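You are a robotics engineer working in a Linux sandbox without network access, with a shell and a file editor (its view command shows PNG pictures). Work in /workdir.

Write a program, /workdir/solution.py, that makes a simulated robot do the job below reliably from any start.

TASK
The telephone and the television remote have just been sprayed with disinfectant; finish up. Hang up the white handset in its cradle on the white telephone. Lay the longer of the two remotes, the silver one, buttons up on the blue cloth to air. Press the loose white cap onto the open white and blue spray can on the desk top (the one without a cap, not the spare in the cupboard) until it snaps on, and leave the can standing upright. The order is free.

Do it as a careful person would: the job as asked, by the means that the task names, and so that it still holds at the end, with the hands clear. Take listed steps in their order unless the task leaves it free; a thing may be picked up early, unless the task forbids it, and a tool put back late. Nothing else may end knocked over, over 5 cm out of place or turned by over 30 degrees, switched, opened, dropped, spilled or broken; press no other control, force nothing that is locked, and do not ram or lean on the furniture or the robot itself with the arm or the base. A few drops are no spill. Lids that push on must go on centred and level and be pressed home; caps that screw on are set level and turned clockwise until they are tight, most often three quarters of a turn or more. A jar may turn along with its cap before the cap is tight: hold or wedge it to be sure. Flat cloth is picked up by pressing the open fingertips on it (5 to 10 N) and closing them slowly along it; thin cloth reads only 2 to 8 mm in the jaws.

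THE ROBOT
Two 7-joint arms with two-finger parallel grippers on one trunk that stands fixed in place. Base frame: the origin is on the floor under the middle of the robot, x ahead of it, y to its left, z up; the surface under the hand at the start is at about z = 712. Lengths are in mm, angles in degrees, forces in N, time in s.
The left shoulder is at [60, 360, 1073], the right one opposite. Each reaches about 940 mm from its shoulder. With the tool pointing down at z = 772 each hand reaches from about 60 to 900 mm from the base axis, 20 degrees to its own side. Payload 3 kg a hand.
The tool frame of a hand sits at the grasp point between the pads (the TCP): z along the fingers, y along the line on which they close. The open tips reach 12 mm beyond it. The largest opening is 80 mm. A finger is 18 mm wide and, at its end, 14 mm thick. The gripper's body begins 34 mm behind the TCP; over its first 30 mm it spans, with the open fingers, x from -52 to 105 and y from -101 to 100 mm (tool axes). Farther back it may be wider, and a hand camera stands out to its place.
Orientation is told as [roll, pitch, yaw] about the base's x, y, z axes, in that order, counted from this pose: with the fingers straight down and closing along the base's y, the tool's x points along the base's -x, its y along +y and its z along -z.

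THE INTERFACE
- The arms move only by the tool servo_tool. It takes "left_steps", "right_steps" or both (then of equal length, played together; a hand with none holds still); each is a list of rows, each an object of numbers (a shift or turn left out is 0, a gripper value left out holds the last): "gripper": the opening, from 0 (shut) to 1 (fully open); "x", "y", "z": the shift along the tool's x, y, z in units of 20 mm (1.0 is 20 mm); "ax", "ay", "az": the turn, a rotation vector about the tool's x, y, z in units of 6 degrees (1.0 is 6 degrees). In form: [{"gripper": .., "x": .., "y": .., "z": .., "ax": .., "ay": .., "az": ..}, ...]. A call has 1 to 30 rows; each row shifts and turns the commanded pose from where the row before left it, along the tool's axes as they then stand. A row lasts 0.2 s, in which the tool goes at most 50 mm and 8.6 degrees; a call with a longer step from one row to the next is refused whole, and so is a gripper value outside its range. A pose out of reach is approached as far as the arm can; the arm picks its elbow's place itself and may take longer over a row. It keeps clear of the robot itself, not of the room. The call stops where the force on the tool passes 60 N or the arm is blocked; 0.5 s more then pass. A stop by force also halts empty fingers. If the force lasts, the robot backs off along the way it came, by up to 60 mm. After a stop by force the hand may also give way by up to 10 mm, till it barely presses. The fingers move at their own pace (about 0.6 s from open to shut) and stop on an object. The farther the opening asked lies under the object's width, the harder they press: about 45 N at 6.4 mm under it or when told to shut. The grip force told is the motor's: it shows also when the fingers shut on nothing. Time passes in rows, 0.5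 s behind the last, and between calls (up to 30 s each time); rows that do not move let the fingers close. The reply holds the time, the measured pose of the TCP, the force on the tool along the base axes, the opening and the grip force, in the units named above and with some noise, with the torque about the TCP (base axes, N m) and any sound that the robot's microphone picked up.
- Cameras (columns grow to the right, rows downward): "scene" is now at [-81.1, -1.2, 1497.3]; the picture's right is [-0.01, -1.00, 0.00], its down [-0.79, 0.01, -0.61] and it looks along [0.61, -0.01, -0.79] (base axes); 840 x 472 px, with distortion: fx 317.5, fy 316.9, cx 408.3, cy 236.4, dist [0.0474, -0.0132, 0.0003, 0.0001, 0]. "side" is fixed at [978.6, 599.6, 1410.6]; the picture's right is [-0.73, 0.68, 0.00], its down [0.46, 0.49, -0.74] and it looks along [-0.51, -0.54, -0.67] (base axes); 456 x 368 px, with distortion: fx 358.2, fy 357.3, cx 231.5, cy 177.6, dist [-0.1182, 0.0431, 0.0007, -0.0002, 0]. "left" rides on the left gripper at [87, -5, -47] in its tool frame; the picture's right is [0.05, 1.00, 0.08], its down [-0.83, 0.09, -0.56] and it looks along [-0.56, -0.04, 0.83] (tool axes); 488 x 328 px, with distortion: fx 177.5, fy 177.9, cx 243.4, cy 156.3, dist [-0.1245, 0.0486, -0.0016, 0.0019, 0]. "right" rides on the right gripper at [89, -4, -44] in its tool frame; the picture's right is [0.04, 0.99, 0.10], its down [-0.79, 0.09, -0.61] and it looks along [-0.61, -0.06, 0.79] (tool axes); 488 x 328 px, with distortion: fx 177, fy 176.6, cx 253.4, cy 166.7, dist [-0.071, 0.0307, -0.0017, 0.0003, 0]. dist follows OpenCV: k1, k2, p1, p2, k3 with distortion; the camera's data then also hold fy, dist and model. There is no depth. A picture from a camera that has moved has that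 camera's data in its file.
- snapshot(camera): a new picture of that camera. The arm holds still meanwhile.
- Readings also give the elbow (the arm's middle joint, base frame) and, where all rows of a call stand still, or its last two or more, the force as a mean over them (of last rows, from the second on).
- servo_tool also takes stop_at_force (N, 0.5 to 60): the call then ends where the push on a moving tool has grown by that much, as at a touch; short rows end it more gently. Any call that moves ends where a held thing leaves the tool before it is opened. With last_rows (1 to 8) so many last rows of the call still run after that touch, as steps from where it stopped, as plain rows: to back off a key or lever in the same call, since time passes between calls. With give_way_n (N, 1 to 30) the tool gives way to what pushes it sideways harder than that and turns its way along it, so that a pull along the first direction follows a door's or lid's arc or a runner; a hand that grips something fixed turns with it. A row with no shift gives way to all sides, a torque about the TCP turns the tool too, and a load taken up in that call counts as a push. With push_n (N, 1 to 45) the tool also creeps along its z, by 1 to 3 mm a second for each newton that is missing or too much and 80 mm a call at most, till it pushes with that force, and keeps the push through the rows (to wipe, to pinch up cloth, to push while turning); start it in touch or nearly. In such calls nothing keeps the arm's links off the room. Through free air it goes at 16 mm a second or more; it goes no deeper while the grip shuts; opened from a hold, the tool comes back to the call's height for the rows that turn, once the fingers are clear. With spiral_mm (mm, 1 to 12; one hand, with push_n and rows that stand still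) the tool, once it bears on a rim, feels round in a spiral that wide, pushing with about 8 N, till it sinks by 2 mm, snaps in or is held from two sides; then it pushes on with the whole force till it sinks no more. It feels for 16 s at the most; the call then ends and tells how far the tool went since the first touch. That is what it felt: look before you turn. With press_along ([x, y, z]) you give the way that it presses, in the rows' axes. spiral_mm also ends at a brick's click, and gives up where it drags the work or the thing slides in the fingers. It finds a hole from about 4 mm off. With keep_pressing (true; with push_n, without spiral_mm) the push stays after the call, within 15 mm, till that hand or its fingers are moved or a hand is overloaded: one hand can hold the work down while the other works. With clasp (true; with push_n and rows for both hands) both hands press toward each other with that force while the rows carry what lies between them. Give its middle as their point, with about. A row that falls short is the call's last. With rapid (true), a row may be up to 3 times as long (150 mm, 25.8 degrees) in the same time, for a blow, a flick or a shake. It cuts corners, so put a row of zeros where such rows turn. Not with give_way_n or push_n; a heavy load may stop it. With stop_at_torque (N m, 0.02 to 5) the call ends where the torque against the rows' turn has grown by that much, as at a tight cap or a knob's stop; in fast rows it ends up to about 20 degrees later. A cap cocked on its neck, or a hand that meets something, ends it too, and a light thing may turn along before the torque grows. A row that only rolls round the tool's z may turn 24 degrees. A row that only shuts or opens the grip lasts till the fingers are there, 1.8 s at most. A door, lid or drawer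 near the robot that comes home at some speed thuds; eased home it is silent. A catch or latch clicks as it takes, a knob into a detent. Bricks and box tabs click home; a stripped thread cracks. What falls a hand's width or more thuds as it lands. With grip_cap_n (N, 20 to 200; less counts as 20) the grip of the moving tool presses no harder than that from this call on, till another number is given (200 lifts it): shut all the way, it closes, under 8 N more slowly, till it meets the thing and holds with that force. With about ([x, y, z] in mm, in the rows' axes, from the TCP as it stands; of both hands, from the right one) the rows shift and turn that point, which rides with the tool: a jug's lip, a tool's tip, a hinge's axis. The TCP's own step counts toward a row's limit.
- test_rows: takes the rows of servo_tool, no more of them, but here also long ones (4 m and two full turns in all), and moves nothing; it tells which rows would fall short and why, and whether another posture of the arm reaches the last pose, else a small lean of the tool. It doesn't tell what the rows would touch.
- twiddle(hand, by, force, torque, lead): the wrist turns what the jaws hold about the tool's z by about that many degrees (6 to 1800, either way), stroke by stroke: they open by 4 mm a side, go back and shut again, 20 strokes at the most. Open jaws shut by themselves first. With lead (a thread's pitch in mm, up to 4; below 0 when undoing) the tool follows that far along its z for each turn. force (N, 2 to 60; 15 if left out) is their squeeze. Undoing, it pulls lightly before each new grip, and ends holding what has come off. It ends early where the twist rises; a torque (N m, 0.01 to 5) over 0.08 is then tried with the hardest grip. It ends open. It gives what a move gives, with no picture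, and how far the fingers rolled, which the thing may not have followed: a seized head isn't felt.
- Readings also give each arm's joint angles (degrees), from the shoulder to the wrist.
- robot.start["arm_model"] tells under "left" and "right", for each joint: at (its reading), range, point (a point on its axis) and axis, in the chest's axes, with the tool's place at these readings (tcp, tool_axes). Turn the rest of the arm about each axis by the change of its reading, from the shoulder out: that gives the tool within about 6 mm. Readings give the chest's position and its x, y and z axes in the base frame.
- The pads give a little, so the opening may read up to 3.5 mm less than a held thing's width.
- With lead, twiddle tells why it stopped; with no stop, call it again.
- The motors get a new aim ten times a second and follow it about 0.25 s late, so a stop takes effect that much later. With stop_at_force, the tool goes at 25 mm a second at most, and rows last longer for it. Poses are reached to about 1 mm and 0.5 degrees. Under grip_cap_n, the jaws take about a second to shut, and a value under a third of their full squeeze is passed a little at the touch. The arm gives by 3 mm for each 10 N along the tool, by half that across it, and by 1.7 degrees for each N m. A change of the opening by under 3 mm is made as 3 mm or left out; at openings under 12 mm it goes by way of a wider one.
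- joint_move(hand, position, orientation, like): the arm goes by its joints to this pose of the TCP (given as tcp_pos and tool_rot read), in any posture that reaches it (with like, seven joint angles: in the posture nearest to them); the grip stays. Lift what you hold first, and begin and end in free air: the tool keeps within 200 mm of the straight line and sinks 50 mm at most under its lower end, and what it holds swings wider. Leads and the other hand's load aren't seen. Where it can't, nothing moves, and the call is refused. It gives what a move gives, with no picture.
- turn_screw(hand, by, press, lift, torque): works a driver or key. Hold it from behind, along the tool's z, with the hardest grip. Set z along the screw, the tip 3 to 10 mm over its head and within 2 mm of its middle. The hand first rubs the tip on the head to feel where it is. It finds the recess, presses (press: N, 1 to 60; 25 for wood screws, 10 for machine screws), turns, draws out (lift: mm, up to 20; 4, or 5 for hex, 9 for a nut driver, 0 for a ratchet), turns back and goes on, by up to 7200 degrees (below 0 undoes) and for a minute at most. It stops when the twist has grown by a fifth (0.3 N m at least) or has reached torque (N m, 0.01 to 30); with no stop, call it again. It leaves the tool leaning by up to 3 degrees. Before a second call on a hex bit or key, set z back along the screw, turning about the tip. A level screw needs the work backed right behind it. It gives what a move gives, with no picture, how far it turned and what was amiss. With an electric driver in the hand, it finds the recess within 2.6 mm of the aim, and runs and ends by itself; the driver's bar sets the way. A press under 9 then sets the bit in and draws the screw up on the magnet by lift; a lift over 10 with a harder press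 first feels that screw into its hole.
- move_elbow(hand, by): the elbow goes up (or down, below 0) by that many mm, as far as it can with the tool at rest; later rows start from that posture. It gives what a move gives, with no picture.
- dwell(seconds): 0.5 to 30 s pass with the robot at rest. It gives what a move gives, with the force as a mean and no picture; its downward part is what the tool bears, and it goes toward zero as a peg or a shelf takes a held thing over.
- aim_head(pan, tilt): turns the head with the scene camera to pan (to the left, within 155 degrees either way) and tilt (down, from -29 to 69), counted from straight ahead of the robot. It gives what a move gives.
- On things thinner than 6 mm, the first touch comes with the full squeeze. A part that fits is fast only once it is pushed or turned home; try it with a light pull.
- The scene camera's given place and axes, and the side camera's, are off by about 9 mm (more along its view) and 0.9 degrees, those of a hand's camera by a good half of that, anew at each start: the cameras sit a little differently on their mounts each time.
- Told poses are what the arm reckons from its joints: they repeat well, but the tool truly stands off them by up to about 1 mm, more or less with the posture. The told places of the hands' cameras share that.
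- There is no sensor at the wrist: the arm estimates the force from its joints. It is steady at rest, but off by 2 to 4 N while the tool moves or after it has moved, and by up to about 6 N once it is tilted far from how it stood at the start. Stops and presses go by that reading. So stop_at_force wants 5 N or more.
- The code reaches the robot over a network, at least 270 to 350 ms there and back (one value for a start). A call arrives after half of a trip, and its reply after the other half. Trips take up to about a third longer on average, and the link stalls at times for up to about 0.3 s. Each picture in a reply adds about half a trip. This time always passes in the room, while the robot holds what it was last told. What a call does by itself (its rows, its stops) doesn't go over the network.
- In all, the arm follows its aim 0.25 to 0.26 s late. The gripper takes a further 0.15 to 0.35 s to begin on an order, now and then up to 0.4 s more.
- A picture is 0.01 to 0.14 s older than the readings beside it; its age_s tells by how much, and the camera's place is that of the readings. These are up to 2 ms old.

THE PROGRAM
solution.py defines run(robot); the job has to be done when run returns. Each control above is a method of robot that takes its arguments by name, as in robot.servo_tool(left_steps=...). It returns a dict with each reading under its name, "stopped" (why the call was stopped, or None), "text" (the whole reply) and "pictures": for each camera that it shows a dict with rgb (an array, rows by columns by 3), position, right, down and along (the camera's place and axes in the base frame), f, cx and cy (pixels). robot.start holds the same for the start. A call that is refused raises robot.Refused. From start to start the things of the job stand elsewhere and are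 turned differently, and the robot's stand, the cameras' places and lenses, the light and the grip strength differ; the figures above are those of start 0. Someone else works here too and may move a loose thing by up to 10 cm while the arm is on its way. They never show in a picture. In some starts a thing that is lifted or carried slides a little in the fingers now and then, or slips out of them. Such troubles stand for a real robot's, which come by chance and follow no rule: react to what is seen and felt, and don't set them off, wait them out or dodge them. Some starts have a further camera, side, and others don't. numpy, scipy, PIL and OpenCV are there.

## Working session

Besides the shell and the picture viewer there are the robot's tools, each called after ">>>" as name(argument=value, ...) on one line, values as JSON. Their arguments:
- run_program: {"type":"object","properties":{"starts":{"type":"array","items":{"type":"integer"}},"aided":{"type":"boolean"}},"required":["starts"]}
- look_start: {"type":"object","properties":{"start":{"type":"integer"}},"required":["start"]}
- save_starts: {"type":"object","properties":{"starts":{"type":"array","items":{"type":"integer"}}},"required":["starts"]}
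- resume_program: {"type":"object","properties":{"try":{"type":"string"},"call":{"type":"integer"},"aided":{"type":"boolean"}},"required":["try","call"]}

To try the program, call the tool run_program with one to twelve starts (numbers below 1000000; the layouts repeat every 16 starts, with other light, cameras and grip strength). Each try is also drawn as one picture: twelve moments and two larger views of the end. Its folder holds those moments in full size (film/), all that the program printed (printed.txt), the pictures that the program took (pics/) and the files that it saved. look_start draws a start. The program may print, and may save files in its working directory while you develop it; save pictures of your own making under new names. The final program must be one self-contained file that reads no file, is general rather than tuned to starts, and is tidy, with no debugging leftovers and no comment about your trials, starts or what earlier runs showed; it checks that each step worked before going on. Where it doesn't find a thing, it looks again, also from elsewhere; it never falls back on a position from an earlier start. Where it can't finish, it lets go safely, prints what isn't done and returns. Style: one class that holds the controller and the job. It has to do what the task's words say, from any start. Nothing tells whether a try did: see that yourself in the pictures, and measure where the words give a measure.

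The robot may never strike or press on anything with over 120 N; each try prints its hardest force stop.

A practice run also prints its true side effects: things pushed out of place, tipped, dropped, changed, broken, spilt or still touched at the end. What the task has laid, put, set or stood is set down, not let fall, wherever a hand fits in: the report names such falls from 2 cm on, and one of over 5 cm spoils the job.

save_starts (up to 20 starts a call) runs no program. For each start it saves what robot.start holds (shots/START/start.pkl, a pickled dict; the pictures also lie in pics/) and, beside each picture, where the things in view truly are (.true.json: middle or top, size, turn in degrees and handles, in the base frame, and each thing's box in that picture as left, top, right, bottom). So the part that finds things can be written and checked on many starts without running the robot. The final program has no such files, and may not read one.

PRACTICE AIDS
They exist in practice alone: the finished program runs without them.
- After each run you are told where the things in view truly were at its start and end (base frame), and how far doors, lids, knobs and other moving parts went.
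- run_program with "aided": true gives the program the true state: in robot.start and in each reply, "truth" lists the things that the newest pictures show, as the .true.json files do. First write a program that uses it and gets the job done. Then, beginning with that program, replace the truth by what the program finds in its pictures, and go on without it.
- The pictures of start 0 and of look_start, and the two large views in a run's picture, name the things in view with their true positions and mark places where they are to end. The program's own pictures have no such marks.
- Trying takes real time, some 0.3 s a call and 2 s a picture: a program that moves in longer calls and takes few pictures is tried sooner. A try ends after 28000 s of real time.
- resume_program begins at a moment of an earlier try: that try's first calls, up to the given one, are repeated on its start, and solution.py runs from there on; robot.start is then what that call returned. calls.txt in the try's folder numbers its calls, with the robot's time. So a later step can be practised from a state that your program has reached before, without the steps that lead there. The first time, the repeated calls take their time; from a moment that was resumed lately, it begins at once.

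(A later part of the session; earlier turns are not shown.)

```bash
cd /workdir && wc -l dev/p*.py && cat dev/p1.py
```

```text
  393 dev/p1.py
  148 dev/p2.py
  221 dev/p3.py
  672 dev/p4.py
   15 dev/pm.py
    9 dev/pt.py
 1458 total
"""Hang up the handset, lay the long remote on the cloth and snap the cap onto the spray can.

The robot surveys the desk with its head and both hand cameras, works out from these pictures how
the cameras truly sit, and finds each thing by fitting its outline. Lengths are in mm, angles in
degrees, forces in N; places are in the base frame unless said otherwise.
"""
from functools import partial
from itertools import product
from types import SimpleNamespace as Record

import cv2
import numpy as np
from scipy.ndimage import binary_opening, gaussian_filter1d, label, maximum_filter
from scipy.optimize import least_squares
from scipy.spatial.distance import cdist
from scipy.spatial.transform import Rotation

UP = np.array([0.0, 0.0, 1.0])
TOOL_DOWN = np.diag([-1.0, 1.0, -1.0])
SIDE = {"left": 1, "right": -1}
OTHER = {"left": "right", "right": "left"}
FULL_OPENING = 80.0
OFF_PICTURE = -99.0


# ---------------------------------------------------------------- geometry

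def unit(vectors):
    return vectors / np.maximum(np.linalg.norm(vectors, axis=-1, keepdims=True), 1e-9)


def wrap(angle, period=360.0):
    return (angle + period / 2) % period - period / 2


def turn(vector):
    """The rotation matrix of a rotation vector."""
    return cv2.Rodrigues(np.radians(np.asarray(vector, float)))[0]


def turn_of(matrix):
    return Rotation.from_matrix(matrix).as_rotvec(degrees=True)


def heading(vector):
    return float(np.degrees(np.arctan2(vector[1], vector[0])))


def changed(record, **fields):
    return Record(**{**vars(record), **fields})


def placed(thing, points):
    """Points of a thing's model, in the base frame."""
    return thing.pos + thing.scale * np.asarray(points, float) @ thing.axes.T


def raised(pose, height):
    return changed(pose, pos=pose.pos + UP * height)


def at_height(pose, z):
    return raised(pose, z - pose.pos[2])


def relative(frame, pose):
    """A pose as seen from another."""
    return changed(pose, pos=(pose.pos - frame.pos) @ frame.axes, axes=frame.axes.T @ pose.axes)


def carried(frame, pose):
    """A pose given relative to another, in the base frame."""
    return changed(pose, pos=frame.pos + frame.axes @ pose.pos, axes=frame.axes @ pose.axes)


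def level_distance(a, b):
    return float(np.linalg.norm(a[:2] - b[:2]))


def lean_of(thing):
    return float(np.degrees(np.arccos(np.clip(thing.axes[2, 2], -1, 1))))


def levelled(thing):
    """A thing set quite upright, if it is nearly so."""
    return changed(thing, axes=turn(UP * heading(thing.axes[:, 0]))) if lean_of(thing) < 10 else thing


def grid(middle, half, step, z):
    """A level grid of points, with x along its rows and y along its columns."""
    xs, ys = (np.arange(middle[i] - half[i], middle[i] + half[i] + 1e-6, step) for i in (0, 1))
    x, y = np.meshgrid(xs, ys, indexing="ij")
    return np.stack([x, y, np.full(x.shape, float(z))], -1)


def spacing_of(plane):
    return plane[1, 0, 0] - plane[0, 0, 0]


# ---------------------------------------------------------------- shapes
# A shape is a list of convex parts. Its origin is under its middle, its x along its length.
# The sizes are nominal: the scale of the workplace is measured.

def slab(half_x, half_y, corner, levels, at=(0, 0)):
    """A block with round corners; levels are (z, inset)."""
    angles = np.radians(np.add.outer(np.arange(4) * 90, np.linspace(0, 90, 9)).ravel())
    rim = np.c_[np.cos(angles), np.sin(angles)]
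    centres = np.repeat([[1, 1], [-1, 1], [-1, -1], [1, -1]], 9, 0) * [half_x - corner, half_y - corner]
    return np.vstack([np.c_[centres + rim * (corner - inset) + at, np.full(36, z)] for z, inset in levels])


def lathe(levels, at=(0, 0)):
    """A round body; levels are (z, radius)."""
    return slab(0, 0, 0, [(z, -radius) for z, radius in levels], at)


def bar(sections):
    """The pieces of a rounded bar; sections are (x, half width, lowest z, highest z)."""
    angles = np.radians(np.arange(0, 360, 15))
    y, z = (np.sign(c) * abs(c) ** 0.7 for c in (np.cos(angles), np.sin(angles)))
    rings = [np.c_[np.full(24, x), y * half, (low + high) / 2 + z * (high - low) / 2]
             for x, half, low, high in sections]
    return [np.vstack(pair) for pair in zip(rings, rings[1:])]


HALF_HANDSET = [(0, 19.6, 21.6, 43), (30, 19.5, 21, 43), (45, 21.7, 20.7, 43), (60, 24.6, 18, 43),
                (75, 25.9, 14, 42), (86, 23.4, 14.4, 39.5), (92, 19, 17.7, 35.5), (95.3, 11, 22, 27.6)]
CLOTH_SIDE = 145.0
CRADLE = np.array([0.6, 44.0, 32.0])
CAP_SEAT = np.array([0.0, 0.0, 139.0])
CORD_SOCKET, CORD_PLUG = (-105, -12, 0), (-105, 0, 0)
SHAPES = {
    "handset": bar([(-x, *rest) for x, *rest in HALF_HANDSET[:0:-1]] + HALF_HANDSET)
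    + [lathe([(0, 21.5), (5, 24), (22, 25.8)], (x, 0)) for x in (-66.6, 66.6)],
    "phone": [slab(102.2, 79, 26, [(5.4, 1), (27.5, 0), (32, 2.3)])]
    + [lathe([(32, 30), (40, 30)], CRADLE[:2] + (x, 0)) for x in (-68, 68)],
    "remote": [slab(101.2, 23, 18, [(2, 3), (8, 0), (18, 0), (22, 1.3)])],
    "cap": [lathe([(0, 27.8), (40, 27.1), (43, 26.4)])],
    "can": [lathe([(0, 31), (93, 31)]), lathe([(134, 30.5), (139, 29)]),
            lathe([(139, 24), (146, 23.3), (153, 15), (159, 16)]), lathe([(159, 8.5), (176, 7.6)])],
    "green can": [lathe([(0, 31), (147, 31)])],
    "black can": [lathe([(0, 30), (168, 30)])],
    "cloth": [slab(CLOTH_SIDE / 2, CLOTH_SIDE / 2, 2, [(0, 0), (3, 0)])],
}
BOUNDS = {kind: np.array([np.vstack(parts).min(0), np.vstack(parts).max(0)]) for kind, parts in SHAPES.items()}
ROUND = ("cap", "can", "green can", "black can")
DARK_BANDS = {"can": [(-1, 14), (92, 125)]}
CAN_FRONT = {"can": [(25, 30), (50, 30), (80, 30), (103, 30), (122, 30), (146, 22), (167, 8)],
             "green can": [(z, 28) for z in (15, 50, 90, 120, 140)] + [(147, -22)],
             "black can": [(z, 22) for z in (12, 40, 70, 100, 130, 160)]}
ON_ITS_SIDE = {"cap": [turn(UP * yaw) @ turn([0, 90, 0]) for yaw in range(0, 180, 20)],
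               "handset": [turn([roll, 0, 0]) for roll in (35, -35, 90, -90, 180)]}


def centre_of(thing):
    return placed(thing, BOUNDS[thing.kind].mean(0))


def resting(thing, axes, point):
    """A thing turned to these axes, resting on a level top with its centre over this point of it."""
    thing = changed(thing, pos=np.zeros(3), axes=axes)
    lowest = placed(thing, np.vstack(SHAPES[thing.kind]))[:, 2].min()
    return changed(thing, pos=point - [*centre_of(thing)[:2], lowest])


# ---------------------------------------------------------------- pictures

def make_view(camera, picture):
    axes = Rotation.from_matrix(np.column_stack([picture[k] for k in ("right", "down", "along")])).as_matrix()
    pos = np.array(picture["position"], float)
    rgb = cv2.GaussianBlur(np.asarray(picture["rgb"], np.float32), (0, 0), 0.6)
    return Record(camera=camera, rgb=rgb, grey=rgb.mean(2), told_pos=pos, told_axes=axes, pos=pos, axes=axes,
                  focal=np.array([picture["f"], picture.get("fy", picture["f"])], float),
                  centre=np.array([picture["cx"], picture["cy"]], float),
                  dist=np.array(picture.get("dist", np.zeros(5)), float),
                  clear=np.ones(rgb.shape[:2], np.float32))


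def remount(view, offset):
    """Correct a view's pose by a shift and a turn in the camera's own axes."""
    view.pos = view.told_pos + view.told_axes @ offset[:3]
    view.axes = view.told_axes @ turn(offset[3:])


def project(view, points):
    local = (points - view.pos) @ view.axes
    depth = np.maximum(local[..., 2], 1e-3)
    x, y = np.clip(local[..., 0] / depth, -3, 3), np.clip(local[..., 1] / depth, -3, 3)
    k1, k2, p1, p2, k3 = view.dist
    r = x * x + y * y
    gain = 1 + r * (k1 + r * (k2 + r * k3))
    pixels = np.stack([x * gain + 2 * p1 * x * y + p2 * (r + 2 * x * x),
                       y * gain + p1 * (r + 2 * y * y) + 2 * p2 * x * y], -1) * view.focal + view.centre
    pixels[(depth < 4) | (r > 5) | (1 + 3 * k1 * r + 5 * k2 * r * r < 0.1)] = OFF_PICTURE
    return pixels


def read(image, pixels):
    """An image's values at pixel positions; 0 outside it."""
    where = np.asarray(pixels, np.float32)
    flat = where.ndim == 2
    values = cv2.remap(image, where[None] if flat else where, None, cv2.INTER_LINEAR,
                       borderMode=cv2.BORDER_CONSTANT, borderValue=0)
    return values[0] if flat else values


def blank(view, points):
    """Mark the picture as blocked where the hull of these points lies."""
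    pixels = project(view, points)
    pixels = pixels[pixels[:, 0] != OFF_PICTURE]
    if len(pixels) > 2:
        cv2.fillConvexPoly(view.clear, cv2.convexHull(pixels.astype(np.int32)), 0.0)


def match_patches(views, plane, half=9, reach=30):
    """Pairs of sights of one spot: the two views' numbers and the spot in each camera's axes."""
    step = spacing_of(plane)
    maps = []
    for view in views:
        pixels = project(view, plane)
        usable = (read(view.clear, pixels) > 0.99) & (unit(view.pos - plane)[..., 2] > 0.45)
        usable = cv2.erode(usable.astype(np.uint8), np.ones((2 * half + 3,) * 2, np.uint8), borderValue=0)
        maps.append((read(np.log(view.grey + 20), pixels), usable))
    pairs = []
    for i, (image, usable) in enumerate(maps):
        corners = cv2.goodFeaturesToTrack(image, 150, 0.02, 10, mask=usable, blockSize=9)
        corners = [] if corners is None else corners.reshape(-1, 2).astype(int)
        for (col, row), j in product(corners, range(len(maps))):
            if j == i or not maps[j][1][row, col]:
                continue
            top, left = max(row - half - reach, 0), max(col - half - reach, 0)
            fit = cv2.matchTemplate(maps[j][0][top:row + half + reach + 1, left:col + half + reach + 1],
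                                    image[row - half:row + half + 1, col - half:col + half + 1],
                                    cv2.TM_CCOEFF_NORMED)
            _, best, _, (c, r) = cv2.minMaxLoc(fit)
            near = fit[max(r - 1, 0):r + 2, max(c - 1, 0):c + 2].astype(float)
            fit[max(r - 3, 0):r + 4, max(c - 3, 0):c + 4] = 0
            r, c = top + r + half, left + c + half
            if best < 0.85 or near.size < 9 or 1 - fit.max() < 1.8 * (1 - best) or not maps[j][1][r, c]:
                continue
            cross = (near[2, 2] + near[0, 0] - near[0, 2] - near[2, 0]) / 4
            bend = np.array([[near[:, 1] @ [1, -2, 1], cross], [cross, near[1] @ [1, -2, 1]]])
            if np.linalg.det(bend) > 1e-6:
                shift = np.linalg.solve(bend, [near[0, 1] - near[2, 1], near[1, 0] - near[1, 2]]) * step / 2
                pairs.append([i, j, *((plane[row, col] - views[i].pos) @ views[i].axes),
                              *((plane[r, c] + [*shift, 0] - views[j].pos) @ views[j].axes)])
    return np.array(pairs).reshape(-1, 8)


def solve_mounts(views, pairs):
    """The correction of each camera's mount that makes the paired sight lines meet."""
    first, second = pairs[:, :2].astype(int).T
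    focal = np.array([view.focal[0] for view in views])
    noise = 0.25 * np.hypot(pairs[:, 4] / focal[first], pairs[:, 7] / focal[second])
    cameras = sorted({view.camera for view in views})
    likely = np.concatenate([np.array([4, 4, 8, 0.35, 0.35, 0.35]) * (1 if c in SIDE else 1.8) for c in cameras])

    def misses(offsets):
        for view in views:
            remount(view, offsets.reshape(-1, 6)[cameras.index(view.camera)])
        pos, axes = np.array([view.pos for view in views]), np.array([view.axes for view in views])
        a = np.einsum("nij,nj->ni", axes[first], pairs[:, 2:5])
        b = np.einsum("nij,nj->ni", axes[second], pairs[:, 5:])
        across = unit(np.cross(pos[second] - pos[first], a + b))
        return np.r_[((a - b) * across).sum(1) / noise, offsets / likely]

    offsets = np.zeros(len(likely))
    for tolerance in (8, 3, 1):
        offsets = least_squares(misses, offsets, loss="cauchy", f_scale=tolerance, x_scale=likely).x
    return dict(zip(cameras, offsets.reshape(-1, 6)))


def lowest_level(views, pairs, guess):
    """The lowest height, near the guess, at which many paired sight lines meet."""
    feet, slopes = [], []
    for numbers, sights in ((pairs[:, 0], pairs[:, 2:5]), (pairs[:, 1], pairs[:, 5:])):
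        eyes = np.array([views[int(n)].pos for n in numbers])
        rays = np.array([views[int(n)].axes @ sight for n, sight in zip(numbers, sights)])
        slopes.append(rays / rays[:, 2:])
        feet.append(eyes - slopes[-1] * eyes[:, 2:])
    spread = slopes[0] - slopes[1]
    heights = ((feet[1] - feet[0]) * spread).sum(1) / (spread * spread).sum(1)
    level = np.percentile([guess, *heights[abs(heights - guess) < 60]], 8)
    for width in (3, 2, 2, 1.5, 1.5):
        level = np.average(heights, weights=np.exp(-((heights - level) / width) ** 2) + 1e-30)
    return float(level)


# ---------------------------------------------------------------- outlines

def outline(view, thing, spacing=3.0):
    """Model points on a thing's outline in a view, with their pixels and outward normals."""
    hulls, points, tangents, beyond = [], [], [], []
    for part in SHAPES[thing.kind]:
        local = (placed(thing, part) - view.pos) @ view.axes
        ahead = local[:, 2] > 4
        if ahead.sum() < 3:
            continue
        flat = local[ahead, :2] / local[ahead, 2:] * view.focal[0]
        order = cv2.convexHull(flat.astype(np.float32), returnPoints=False).ravel()
        corners, solid = flat[order], part[ahead][order]
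        sides, solid_sides = np.roll(corners, -1, 0) - corners, np.roll(solid, -1, 0) - solid
        normals = unit(sides[:, ::-1] * [1, -1])
        lengths = np.linalg.norm(sides, axis=1)
        run = np.r_[0, np.cumsum(np.minimum(lengths, 300))]
        along = np.interp(np.arange(spacing / 2, run[-1], spacing), run, np.arange(len(run)))
        side, share = along.astype(int), (along % 1)[:, None]
        hulls.append((normals[lengths > 0.01], (normals * corners).sum(1)[lengths > 0.01]))
        points.append(solid[side] + share * solid_sides[side])
        tangents.append(unit(solid_sides[side]))
        beyond.append(corners[side] + share * sides[side] + 0.3 * normals[side])
    if not hulls:
        return np.zeros((0, 3)), np.zeros((0, 2)), np.zeros((0, 2))
    points, tangents, beyond = np.vstack(points), np.vstack(tangents), np.vstack(beyond)
    keep = ~np.any([(beyond @ normals.T < limits).all(1) for normals, limits in hulls], 0)
    for low, high in DARK_BANDS.get(thing.kind, ()):
        keep &= (points[:, 2] < low) | (points[:, 2] > high)
    pixels = project(view, placed(thing, points[keep]))
    sides = project(view, placed(thing, points[keep] + 0.1 * tangents[keep])) - pixels
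    return points[keep], pixels, unit(sides[:, ::-1] * [1, -1])


def find_edges(view, thing, search):
    """Where light turns to dark across the visible outline, within search mm of it."""
    points, pixels, normals = outline(view, thing)
    if not len(points):
        return None
    seen = (read(view.clear, pixels + 2 * normals) > 0.99) & (read(view.clear, pixels - 2 * normals) > 0.99)
    if seen.sum() < 8:
        return None
    points, pixels, normals = points[seen], pixels[seen], normals[seen]
    per_mm = view.focal[0] / np.linalg.norm(placed(thing, points) - view.pos, axis=1)
    span = np.clip(search * per_mm, 2.0, 40.0)[:, None]
    steps = np.arange(-np.ceil(span.max()) - 3, np.ceil(span.max()) + 3.1, 0.5)
    across = pixels[:, None] + steps[None, :, None] * normals[:, None]
    aside = (normals[:, ::-1] * [1, -1])[:, None]
    profile = np.mean([read(view.grey, across + k * aside) for k in (-1, 0, 1)], 0)
    usable = gaussian_filter1d(np.min([read(view.clear, across + k * aside) for k in (-1, 1)], 0), 1.5) > 0.99
    fall = -2 * gaussian_filter1d(profile, 1.0, order=1)
    contrast = fall / (profile + 10) * usable
    peak = (fall >= np.roll(fall, 1, 1)) & (fall > np.roll(fall, -1, 1)) & (abs(steps) <= span)
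    merit = np.where(peak, contrast, 0) * (1 - 0.6 * (steps / span) ** 2)
    row, best = np.arange(len(points)), np.clip(merit.argmax(1), 1, len(steps) - 2)
    before, at, after = (fall[row, best + k] for k in (-1, 0, 1))
    gap = steps[best] + 0.25 * (before - after) / np.minimum(before - 2 * at + after, -1e-6)
    weight = np.clip((contrast[row, best] - 0.03) / 0.12, 0, 1) * peak[row, best]
    return Record(points=points, pixels=pixels, normals=normals, gap=gap * (weight > 0), weight=weight,
                  noise=np.hypot(0.4, 0.35 * per_mm))


def nudged(thing, move):
    """A thing shifted (3 numbers), turned (3) and grown (1)."""
    return changed(thing, pos=thing.pos + move[:3], axes=turn(move[3:6]) @ thing.axes,
                   scale=thing.scale * (1 + move[6]))


def fit_outline(views, thing, freedoms, searches=(12, 8, 5, 3, 2, 2)):
    """Fit a thing to the edges in the views. Each freedom is a move of a size to be expected.

    The result's support is the share of its visible outline that lies on an edge.
    """
    freedoms = np.asarray(freedoms, float)
    total = np.zeros(len(freedoms))
    for search in searches:
        slopes, gaps, weights, points = [], [], [], []
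        trials = [nudged(thing, 0.01 * move) for move in freedoms]
        for view in views:
            edges = find_edges(view, thing, search)
            if edges is None:
                continue
            slope = np.array([((project(view, placed(trial, edges.points)) - edges.pixels) * edges.normals).sum(1)
                              for trial in trials]).T
            slopes.append(100 * slope / edges.noise[:, None])
            gaps.append(edges.gap / edges.noise)
            weights.append(edges.weight * (abs(slope) < 20).all(1))
            points.append(edges.points)
        if not gaps:
            return changed(thing, support=0.0, seen=0)
        slope, gap, weight = np.vstack(slopes), np.concatenate(gaps), np.concatenate(weights)
        step = np.zeros(len(freedoms))
        for tolerance in np.geomspace(search, max(1.2, search / 4), 5):
            trust = 0.3 * weight / (1 + ((gap - slope @ step) / tolerance) ** 2) ** 2
            step = np.linalg.solve(slope.T @ (slope * trust[:, None]) + np.eye(len(step)),
                                   slope.T @ (trust * gap) - total)
        total += step
        thing = nudged(thing, step @ freedoms)
    on_edge = weight * (abs(gap - slope @ step) < 2)
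    support = on_edge.mean()
    if thing.kind not in ROUND:
        lengthwise = np.vstack(points)[:, 0] / BOUNDS[thing.kind][1, 0]
        ends = [np.mean([*on_edge[end], support, support]) for end in (lengthwise > 0.85, lengthwise < -0.85)]
        support = min(support, (support + min(ends) + 0.15) / 2)
    return changed(thing, support=float(support), seen=len(gap))
```

```bash
cd /workdir && cat dev/p2.py
```

```text
def freedoms(shift=0.0, rise=0.0, tilt=0.0, yaw=0.0, growth=0.0):
    moves = np.diag([shift, shift, rise, tilt, tilt, yaw, growth])
    return moves[moves.any(1)]


# ---------------------------------------------------------------- finding things

def colours(view, points):
    """Log colours of points in a view; NaN where it has no clear sight of them from above."""
    pixels = project(view, points)
    seen = (read(view.clear, pixels) > 0.99) & (unit(view.pos - points)[..., 2] > 0.3)
    return np.where(seen[..., None], np.log(read(view.rgb, pixels) + 12), np.nan)


def middle_of(stack):
    """The median along the first axis, leaving out NaN."""
    ordered = np.sort(stack, 0)
    count = np.isfinite(ordered).sum(0, keepdims=True)
    return sum(np.take_along_axis(ordered, k // 2, 0)[0] for k in (np.maximum(count - 1, 0), count)) / 2


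def top_view(views, plane):
    """How much lighter than the desk, and how much bluer than white, each point of a plane is."""
    image = middle_of([colours(view, plane) for view in views])
    light, blue = image.mean(2), image[..., 2] - image[..., 0]
    if np.isnan(light).all():
        return light, blue
    return light - np.nanpercentile(light, 25), blue - np.median(blue[light >= np.nanpercentile(light, 98.5)])


def find_cloth(views, plane, scale):
    """The cloth: the largest blue patch, whose pieces may be parted by what lies on it."""
    step = spacing_of(plane)
    _, blue = top_view(views, plane)
    mask = binary_opening(blue > 0.22, iterations=round(8 / step))
    labels, count = label(maximum_filter(mask, round(70 / step)))
    if not count:
        return None
    points = plane[mask & (labels == np.bincount(labels[mask], blue[mask]).argmax())]
    if not 0.3 < len(points) * (step / CLOTH_SIDE / scale) ** 2 < 2:
        return None
    middle, _, yaw = cv2.minAreaRect(points[:, :2].astype(np.float32))
    return Record(kind="cloth", pos=np.array([*middle, plane[0, 0, 2]]), axes=turn(UP * yaw), scale=scale)


def footprint(kind, scale, yaw, step):
    """A template that answers to a light thing on a dark ground."""
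    radius = scale * np.linalg.norm(np.vstack(SHAPES[kind])[:, :2], axis=1).max()
    border = round((9 + 0.1 * radius) / step)
    half = int(radius / step) + border + 1
    inside = np.zeros((2 * half + 1,) * 2, np.float32)
    for part in SHAPES[kind]:
        corners = (part @ turn(UP * yaw).T)[:, 1::-1] * scale / step + half
        cv2.fillConvexPoly(inside, cv2.convexHull(np.round(corners * 16).astype(np.int32)), 1.0, shift=4)
    around = cv2.dilate(inside, cv2.getStructuringElement(cv2.MORPH_ELLIPSE, (2 * border + 1,) * 2)) - inside
    return inside / inside.sum() - around / around.sum()


def light_likeness(views, kind, desk, scale, yaws):
    """For each yaw and each point of the desk: how much it looks as if this light thing lay there."""
    maps = [colours(view, desk + UP * 0.62 * scale * BOUNDS[kind][1, 2]).mean(2) for view in views]
    light = middle_of([m - np.nanpercentile(m, 25) if np.isfinite(m).any() else m for m in maps])
    light = np.clip(np.nan_to_num(light, nan=0.4), 0, None).astype(np.float32)
    return np.array([cv2.filter2D(light, -1, footprint(kind, scale, yaw, spacing_of(desk))) for yaw in yaws])


def can_likeness(views, kind, desk, scale):
    """For each point of the desk: how well the colours above it match those of this can."""
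    cues = []
    for view in views:
        ground = colours(view, desk).reshape(-1, 3)
        if np.isnan(ground).all():
            continue
        toward = unit((view.pos - desk) * [1, 1, 0])
        tones = np.array([colours(view, desk + scale * (UP * z + toward * radius)) for z, radius in CAN_FRONT[kind]])
        red, green, blue = np.moveaxis(tones - np.nanpercentile(ground, 35, axis=0), -1, 0)
        light = (red + green + blue) / 3
        if kind == "can":
            label, band, top = light[:3].mean(0), light[3:5].mean(0), light[5:].mean(0)
            cue = np.min([label, top, label - band + 0.1, 1.5 * (blue - red)[3:5].mean(0)], 0)
        elif kind == "green can":
            cue = 1.5 * np.sort(2 * green - red - blue - 0.15, 0)[:3].mean(0)
        else:
            cue = np.sort(np.minimum(3 * (green - red), 2 * (0.25 - light)), 0)[:3].mean(0)
        cues.append(np.clip(cue, 0, 0.5))
    likeness = np.nansum(cues, 0) / (np.isfinite(cues).sum(0) + 0.5) + np.zeros(desk.shape[:2])
    return cv2.GaussianBlur(likeness, (0, 0), 10 / spacing_of(desk))[None]


def candidates(views, kind, desk, scale, count=5):
    """The likeliest poses of a thing that stands on one of these points of the desk."""
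    yaws = np.arange(0, 1 if kind in ROUND else 180, 7.5)
    scores = can_likeness(views, kind, desk, scale) if kind in CAN_FRONT else \
        light_likeness(views, kind, desk, scale, yaws)
    best = scores.max(0)
    peaks = map(tuple, np.argwhere((best == maximum_filter(best, 13)) & (best > 0.08)))
    return [Record(kind=kind, pos=desk[at], axes=turn(UP * yaws[scores[:, at[0], at[1]].argmax()]), scale=scale,
                   likeness=best[at]) for at in sorted(peaks, key=lambda at: -best[at])[:count]]


def without(view, thing):
    """The view with this thing marked as blocking it."""
    view = changed(view, clear=view.clear.copy())
    for part in SHAPES[thing.kind]:
        blank(view, placed(thing, part + 1.5 * unit(part - part.mean(0))))
    return view


def turned_round(thing):
    """A thing turned end for end."""
    turned = changed(thing, axes=thing.axes @ turn([0, 180, 0] if thing.kind == "cap" else UP * 180))
    return changed(turned, pos=turned.pos + centre_of(thing) - centre_of(turned))


def tumbled(thing):
    """The poses in which a thing that fell over might lie in its place."""
    return [resting(thing, thing.axes @ axes, thing.pos) for axes in ON_ITS_SIDE.get(thing.kind, ())]


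def lightness(views, thing, points):
    """The log brightness at points of a thing's model, as the darker views have it."""
    tones = np.array([colours(view, placed(thing, points)).mean(1) for view in views])
    seen = np.isfinite(tones).any(0)
    return np.nanpercentile(tones[:, seen], 30, axis=0).mean() if seen.any() else np.nan


def right_way_round(views, thing):
    """Tell a thing's two ends apart: the handset's by its cord, the phone's by its display."""
    ways = (thing, turned_round(thing))
    if thing.kind == "handset":
        views = [without(view, thing) for view in views]
        tones = np.array([[lightness(views, way, [(x, y, 17) for x in (-100, -103, -106, -110)])
                           for y in (0, -16, 16)] for way in ways])
        merits = tones[:, 0] - 0.6 * np.fmin(tones[:, 1], tones[:, 2])
    elif thing.kind == "phone":
        merits = [-lightness(views, way, [(x, y, 32) for x in (62, 74) for y in (-15, -28, -42, -55)]) for way in ways]
    else:
        merits = [1.0, 0.0]
    return changed(ways[int(merits[1] > merits[0])], sure=bool(abs(merits[0] - merits[1]) > 0.2))


def shows_buttons(views, remote):
    keys = [(x, y, 23) for x in (41, 59) for y in (-10.5, 10.5)]
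    face = [(x, 0, 22) for x in (50, 68, 72, 90)]
    return any(lightness(views, way, face) - lightness(views, way, keys) > 0.15
               for way in (remote, turned_round(remote)))
```

```bash
cd /workdir && cat dev/p3.py
```

```text
# ---------------------------------------------------------------- the arms

SHOULDER = {hand: np.array([60.0, 360.0 * side, 1073.0]) for hand, side in SIDE.items()}
FLANGE_BACK, WRIST_OFFSET, FOREARM_OFFSET, LIMB_RADIUS = 207.0, 88.0, 62.0, 54.0
EASY_STRETCH, FULL_STRETCH = 675.0, 714.0
PALM = ((-22, -102, -110), (22, 102, -34))
HAND_BOXES = [PALM, ((-54, -48, -110), (32, 48, -49)), ((30, -28, -115), (106, 22, -36)),
              ((-60, -60, -210), (60, 60, -105))]
# Where things may be held: each hold is (x, z, roll, width); the pitches lean the tool about its closing line.
GRIPS = {
    "handset": Record(holds=[(x, 31, 0, 38 + (x / 27) ** 4) for x in (0, -15, 15, -28, 28, -38, 38)]
                      + [(0, 32, 90, 21), (0, 32, -90, 21), (0, 31, 180, 38)],
                      pitches=(0, 10, 18, 25, 32), setbacks=(0, 6)),
    "remote": Record(holds=[(x, 15, 0, 46.5) for x in (0, -15, 15, -30, 30)], pitches=(0, 10, 20), setbacks=(0,)),
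    "cap": Record(holds=[(0, 24, 0, 53.5)], pitches=range(-180, 180, 12), setbacks=(2, 7)),
}
FINGER_ROOM, FINGERTIP = 18.0, 12.0


def tool_pose(pos, yaw, pitch=0.0, roll=0.0):
    return Record(pos=np.array(pos, float), axes=turn(UP * yaw) @ turn([0, pitch, 0]) @ turn([roll, 0, 0]) @ TOOL_DOWN)


def angles_of(hand, pose):
    """Yaw, pitch and roll, with the yaw counted within the range that the wrist turns through."""
    roll, pitch, yaw = Rotation.from_matrix(pose.axes @ TOOL_DOWN).as_euler("xyz", degrees=True)
    midway = heading(pose.pos - SHOULDER[hand]) - 45 * SIDE[hand]
    return np.array([midway + wrap(yaw - midway), pitch, roll])


def arm_at(hand, pose):
    """Where flange and wrist are at a tool pose, how far the arm stretches and its wrist twists."""
    flange = pose.pos - FLANGE_BACK * pose.axes[:, 2]
    inward = unit((SHOULDER[hand] - flange) @ pose.axes * [1, 1, 0])
    wrist = flange + WRIST_OFFSET * pose.axes @ inward
    return Record(flange=flange, wrist=wrist, stretch=np.linalg.norm(wrist - SHOULDER[hand]),
                  twist=abs(wrap(heading(inward) + 45 * SIDE[hand])))


def drawn_in(hand, pose, stretch=FULL_STRETCH - 10):
    """The pose, shifted level toward the shoulder as far as is needed to reach it."""
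    for _ in range(4):
        excess = max(arm_at(hand, pose).stretch - stretch, 0)
        pose = changed(pose, pos=pose.pos + excess * unit((SHOULDER[hand] - pose.pos) * [1, 1, 0]))
    return pose


def between(hand, start, end, shares):
    """Tool poses at these shares of the way from start to end."""
    first, last = angles_of(hand, start), angles_of(hand, end)
    return [tool_pose(start.pos + share * (end.pos - start.pos), *(first + share * (last - first)))
            for share in shares]


def rows_through(poses):
    steps = [relative(a, b) for a, b in zip(poses, poses[1:])]
    return [dict(zip(("x", "y", "z", "ax", "ay", "az"), np.r_[step.pos / 20, turn_of(step.axes) / 6].tolist()))
            for step in steps]


def finger_boxes(opening):
    return [np.sort([(-10, side * opening / 2, -34), (10, side * (opening / 2 + thickness), end)], 0)
            for side in (1, -1) for thickness, end in ((14, FINGERTIP), (27, -FINGERTIP))]


def box_points(box, margin):
    """A lattice of points that fills a box and a margin round it."""
    return np.array(list(product(*np.linspace(np.subtract(box[0], margin), np.add(box[1], margin), 7).T)))


def gap_between(frame, boxes, points):
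    """The least distance between points and boxes that are given relative to a frame."""
    local = ((points - frame.pos) @ frame.axes)[:, None]
    low, high = np.array(boxes).transpose(1, 0, 2)
    outside = np.maximum(np.maximum(low - local, local - high), 0)
    return float(np.sqrt((outside * outside).sum(2).min(initial=1e6)))


def box_of(thing):
    return [thing.scale * BOUNDS[thing.kind]]


def surface_of(thing):
    """Points that stand for a thing when keeping clear of it."""
    points = []
    for part in SHAPES[thing.kind]:
        rim = cv2.convexHull(part[:, :2].astype(np.float32))[:, 0]
        rim = np.vstack([rim, rim[:1]])
        run = np.r_[0, np.cumsum(np.linalg.norm(np.diff(rim, axis=0), axis=1))]
        rim = np.column_stack([np.interp(np.arange(0, run[-1], 14), run, column) for column in rim.T])
        top = part[:, 2].max()
        rings = [(1, z) for z in np.arange(top, part[:, 2].min(), -30)] + [(0.6, top), (0.2, top)]
        points += [np.c_[rim.mean(0) + size * (rim - rim.mean(0)), np.full(len(rim), z)] for size, z in rings]
    points = np.vstack(points)
    return placed(thing, points[np.unique(np.round(points / 12), axis=0, return_index=True)[1]])


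def clearances(hand, pose, opening, obstacles):
    """How far the hand, the wrist and the forearm stay from the desk and from each thing on it."""
    arm = arm_at(hand, pose)
    forearm = np.linspace(arm.wrist, 0.7 * arm.wrist + 0.3 * SHOULDER[hand], 6)
    inner_side = SIDE[hand] * unit(np.cross(arm.wrist - arm.flange, pose.axes[:, 2]))
    limbs = np.vstack([arm.flange, (arm.flange + arm.wrist) / 2, forearm, forearm + FOREARM_OFFSET * inner_side])
    lowest = min(pose.pos[2] + (HAND_BOXES * pose.axes[2]).min(1).sum(1).min(), limbs[:, 2].min() - LIMB_RADIUS)
    boxes = HAND_BOXES + finger_boxes(opening)
    return np.array([lowest - obstacles.desk]
                    + [min(gap_between(pose, boxes, points), cdist(limbs, points).min() - LIMB_RADIUS)
                       for points in obstacles.things if level_distance(points[0], pose.pos) < 520])


def strain(hand, pose, opening, obstacles):
    """What a tool pose costs in lean, stretch, twist and nearness to things; infinite if it won't do."""
    lean = 180 - lean_of(pose)
    if lean > 62:
        return np.inf
    arm = arm_at(hand, pose)
    if arm.stretch > FULL_STRETCH or arm.twist > 152:
        return np.inf
    gaps = clearances(hand, pose, opening, obstacles)
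    if gaps.min() < 5:
        return np.inf
    excesses = np.r_[lean / 17, (arm.stretch - EASY_STRETCH) / 8, (arm.twist - 115) / 20, (28 - gaps) / 5]
    return float((np.maximum(excesses, 0) ** 2).sum())


def grasps_of(thing):
    """The ways to hold a thing: tool poses relative to it, each with a hand, an opening and a cost."""
    grip, own = GRIPS[thing.kind], surface_of(relative(thing, thing))
    yaws = range(0, 360, 20 if thing.kind in ROUND else 180)
    grasps = []
    for yaw, (x, z, roll, width), pitch in product(yaws, grip.holds, grip.pitches):
        axes = turn([roll, 0, 0]) @ tool_pose(UP, yaw, pitch).axes
        poses = [Record(pos=np.array([x, 0, z]) * thing.scale - setback * axes[:, 2], axes=axes)
                 for setback in grip.setbacks]
        grasps += [changed(pose, hand=hand, width=width * thing.scale, cost=(x / 12) ** 2,
                           opening=min(width * thing.scale + FINGER_ROOM, FULL_OPENING))
                   for pose in poses if gap_between(pose, HAND_BOXES, own) > 1.5 for hand in SIDE][:2]
    return grasps


def held_by(grasp, thing):
    """A thing's pose relative to the tool that holds it by this grasp."""
    return relative(grasp, relative(thing, thing))


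def presses_on(handset):
    """The ways to press fingertips on the handset's back, so as to slide it; in the form of grasps."""
    top = BOUNDS["handset"][1, 2] * handset.scale + FINGERTIP
    places = [*product((0, -25, 25), (90, 270), [46]), *product((-62, 62), (0, 180), [0])]
    return [changed(tool_pose([x * handset.scale, 0, top], yaw, pitch), hand=hand, width=None, opening=opening,
                    cost=10 + (x / 20) ** 2)
            for hand, (x, yaw, opening), pitch in product(SIDE, places, (0, 5, 10, 20, 30, 40, 48))]


def workable(thing, grasps, obstacles):
    """The grasps that work on a thing where it lies, cheapest first."""
    rated = [changed(grasp, cost=grasp.cost + strain(grasp.hand, carried(thing, grasp), grasp.opening, obstacles))
             for grasp in grasps]
    return sorted((grasp for grasp in rated if grasp.cost < np.inf), key=lambda grasp: grasp.cost)


def transfers(thing, grasps, goals, obstacles, slack=15.0):
    """The cheapest ways to take a thing by one of its workable grasps to one of the goals."""
    found, best = [], np.inf
    for grasp, goal in product(grasps, goals):
        if grasp.cost + goal.cost > best + slack:
            continue
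        end = carried(goal, grasp)
        cost = grasp.cost + goal.cost + strain(grasp.hand, end, grasp.opening, obstacles)
        if cost < np.inf:
            swing = angles_of(grasp.hand, end)[0] - angles_of(grasp.hand, carried(thing, grasp))[0]
            cost += (swing / (45 if thing.kind == "handset" else 90)) ** 2
            found.append(Record(grasp=grasp, goal=goal, cost=cost))
            best = min(best, cost)
    return sorted(found, key=lambda way: way.cost)


def varied(grasps):
    """The two cheapest grasps for each hand, each side from which it comes and each part of the thing."""
    groups = {}
    for grasp in sorted(grasps, key=lambda grasp: grasp.cost):
        groups.setdefault((grasp.hand, *np.round(grasp.axes[:, 1:].flat), round(grasp.pos[0] / 45)), []).append(grasp)
    return sorted((grasp for group in groups.values() for grasp in group[:2]), key=lambda grasp: grasp.cost)


def relays(thing, firsts, stops, goals, obstacles):
    """Ways to take a thing to a stop from which a new grasp can take it on toward a goal."""
    seconds = varied(changed(grasp, cost=grasp.cost + min(
        50, *(strain(grasp.hand, carried(goal, grasp), grasp.opening, obstacles) for goal in goals[:18])))
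        for grasp in grasps_of(thing) if grasp.axes[2, 2] < -0.45)
    found, best = [], np.inf
    for stop in sorted(stops, key=lambda stop: stop.cost):
        if not firsts or stop.cost + firsts[0].cost + seconds[0].cost > best + 10:
            break
        for onward in workable(stop, seconds, obstacles)[:1]:
            if stop.cost + firsts[0].cost + onward.cost < best + 10:
                found += transfers(thing, firsts, [changed(stop, cost=stop.cost + onward.cost)], obstacles, 0)[:1]
                best = min([way.cost for way in found], default=np.inf)
    return found


def way_is_clear(hand, start, end, held, opening, obstacles, margin):
    """Whether the hand and what it moves stay clear of the obstacles between two tool poses."""
    everything = np.vstack(obstacles.things)
    for pose in between(hand, start, end, np.linspace(0, 1, 21)):
        pose = drawn_in(hand, pose, FULL_STRETCH)
        if min(*clearances(hand, pose, opening, obstacles),
               gap_between(carried(pose, held), box_of(held), everything)) < margin:
            return False
    return True


def slides_freely(thing, stop, points):
    """Whether a thing can be drawn over the desk to a stop, by less than a third of a turn, past these points."""
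    swing = wrap(heading(stop.axes[:, 0]) - heading(thing.axes[:, 0]))
    leeway = min(gap_between(thing, box_of(thing), points) - 2, 8)
    poses = (Record(pos=thing.pos + share * (stop.pos - thing.pos), axes=turn(UP * share * swing) @ thing.axes)
             for share in np.arange(0.1, 1, 0.1))
    return abs(swing) < 120 and all(gap_between(pose, box_of(thing), points) > max(leeway, 0) for pose in poses)
```

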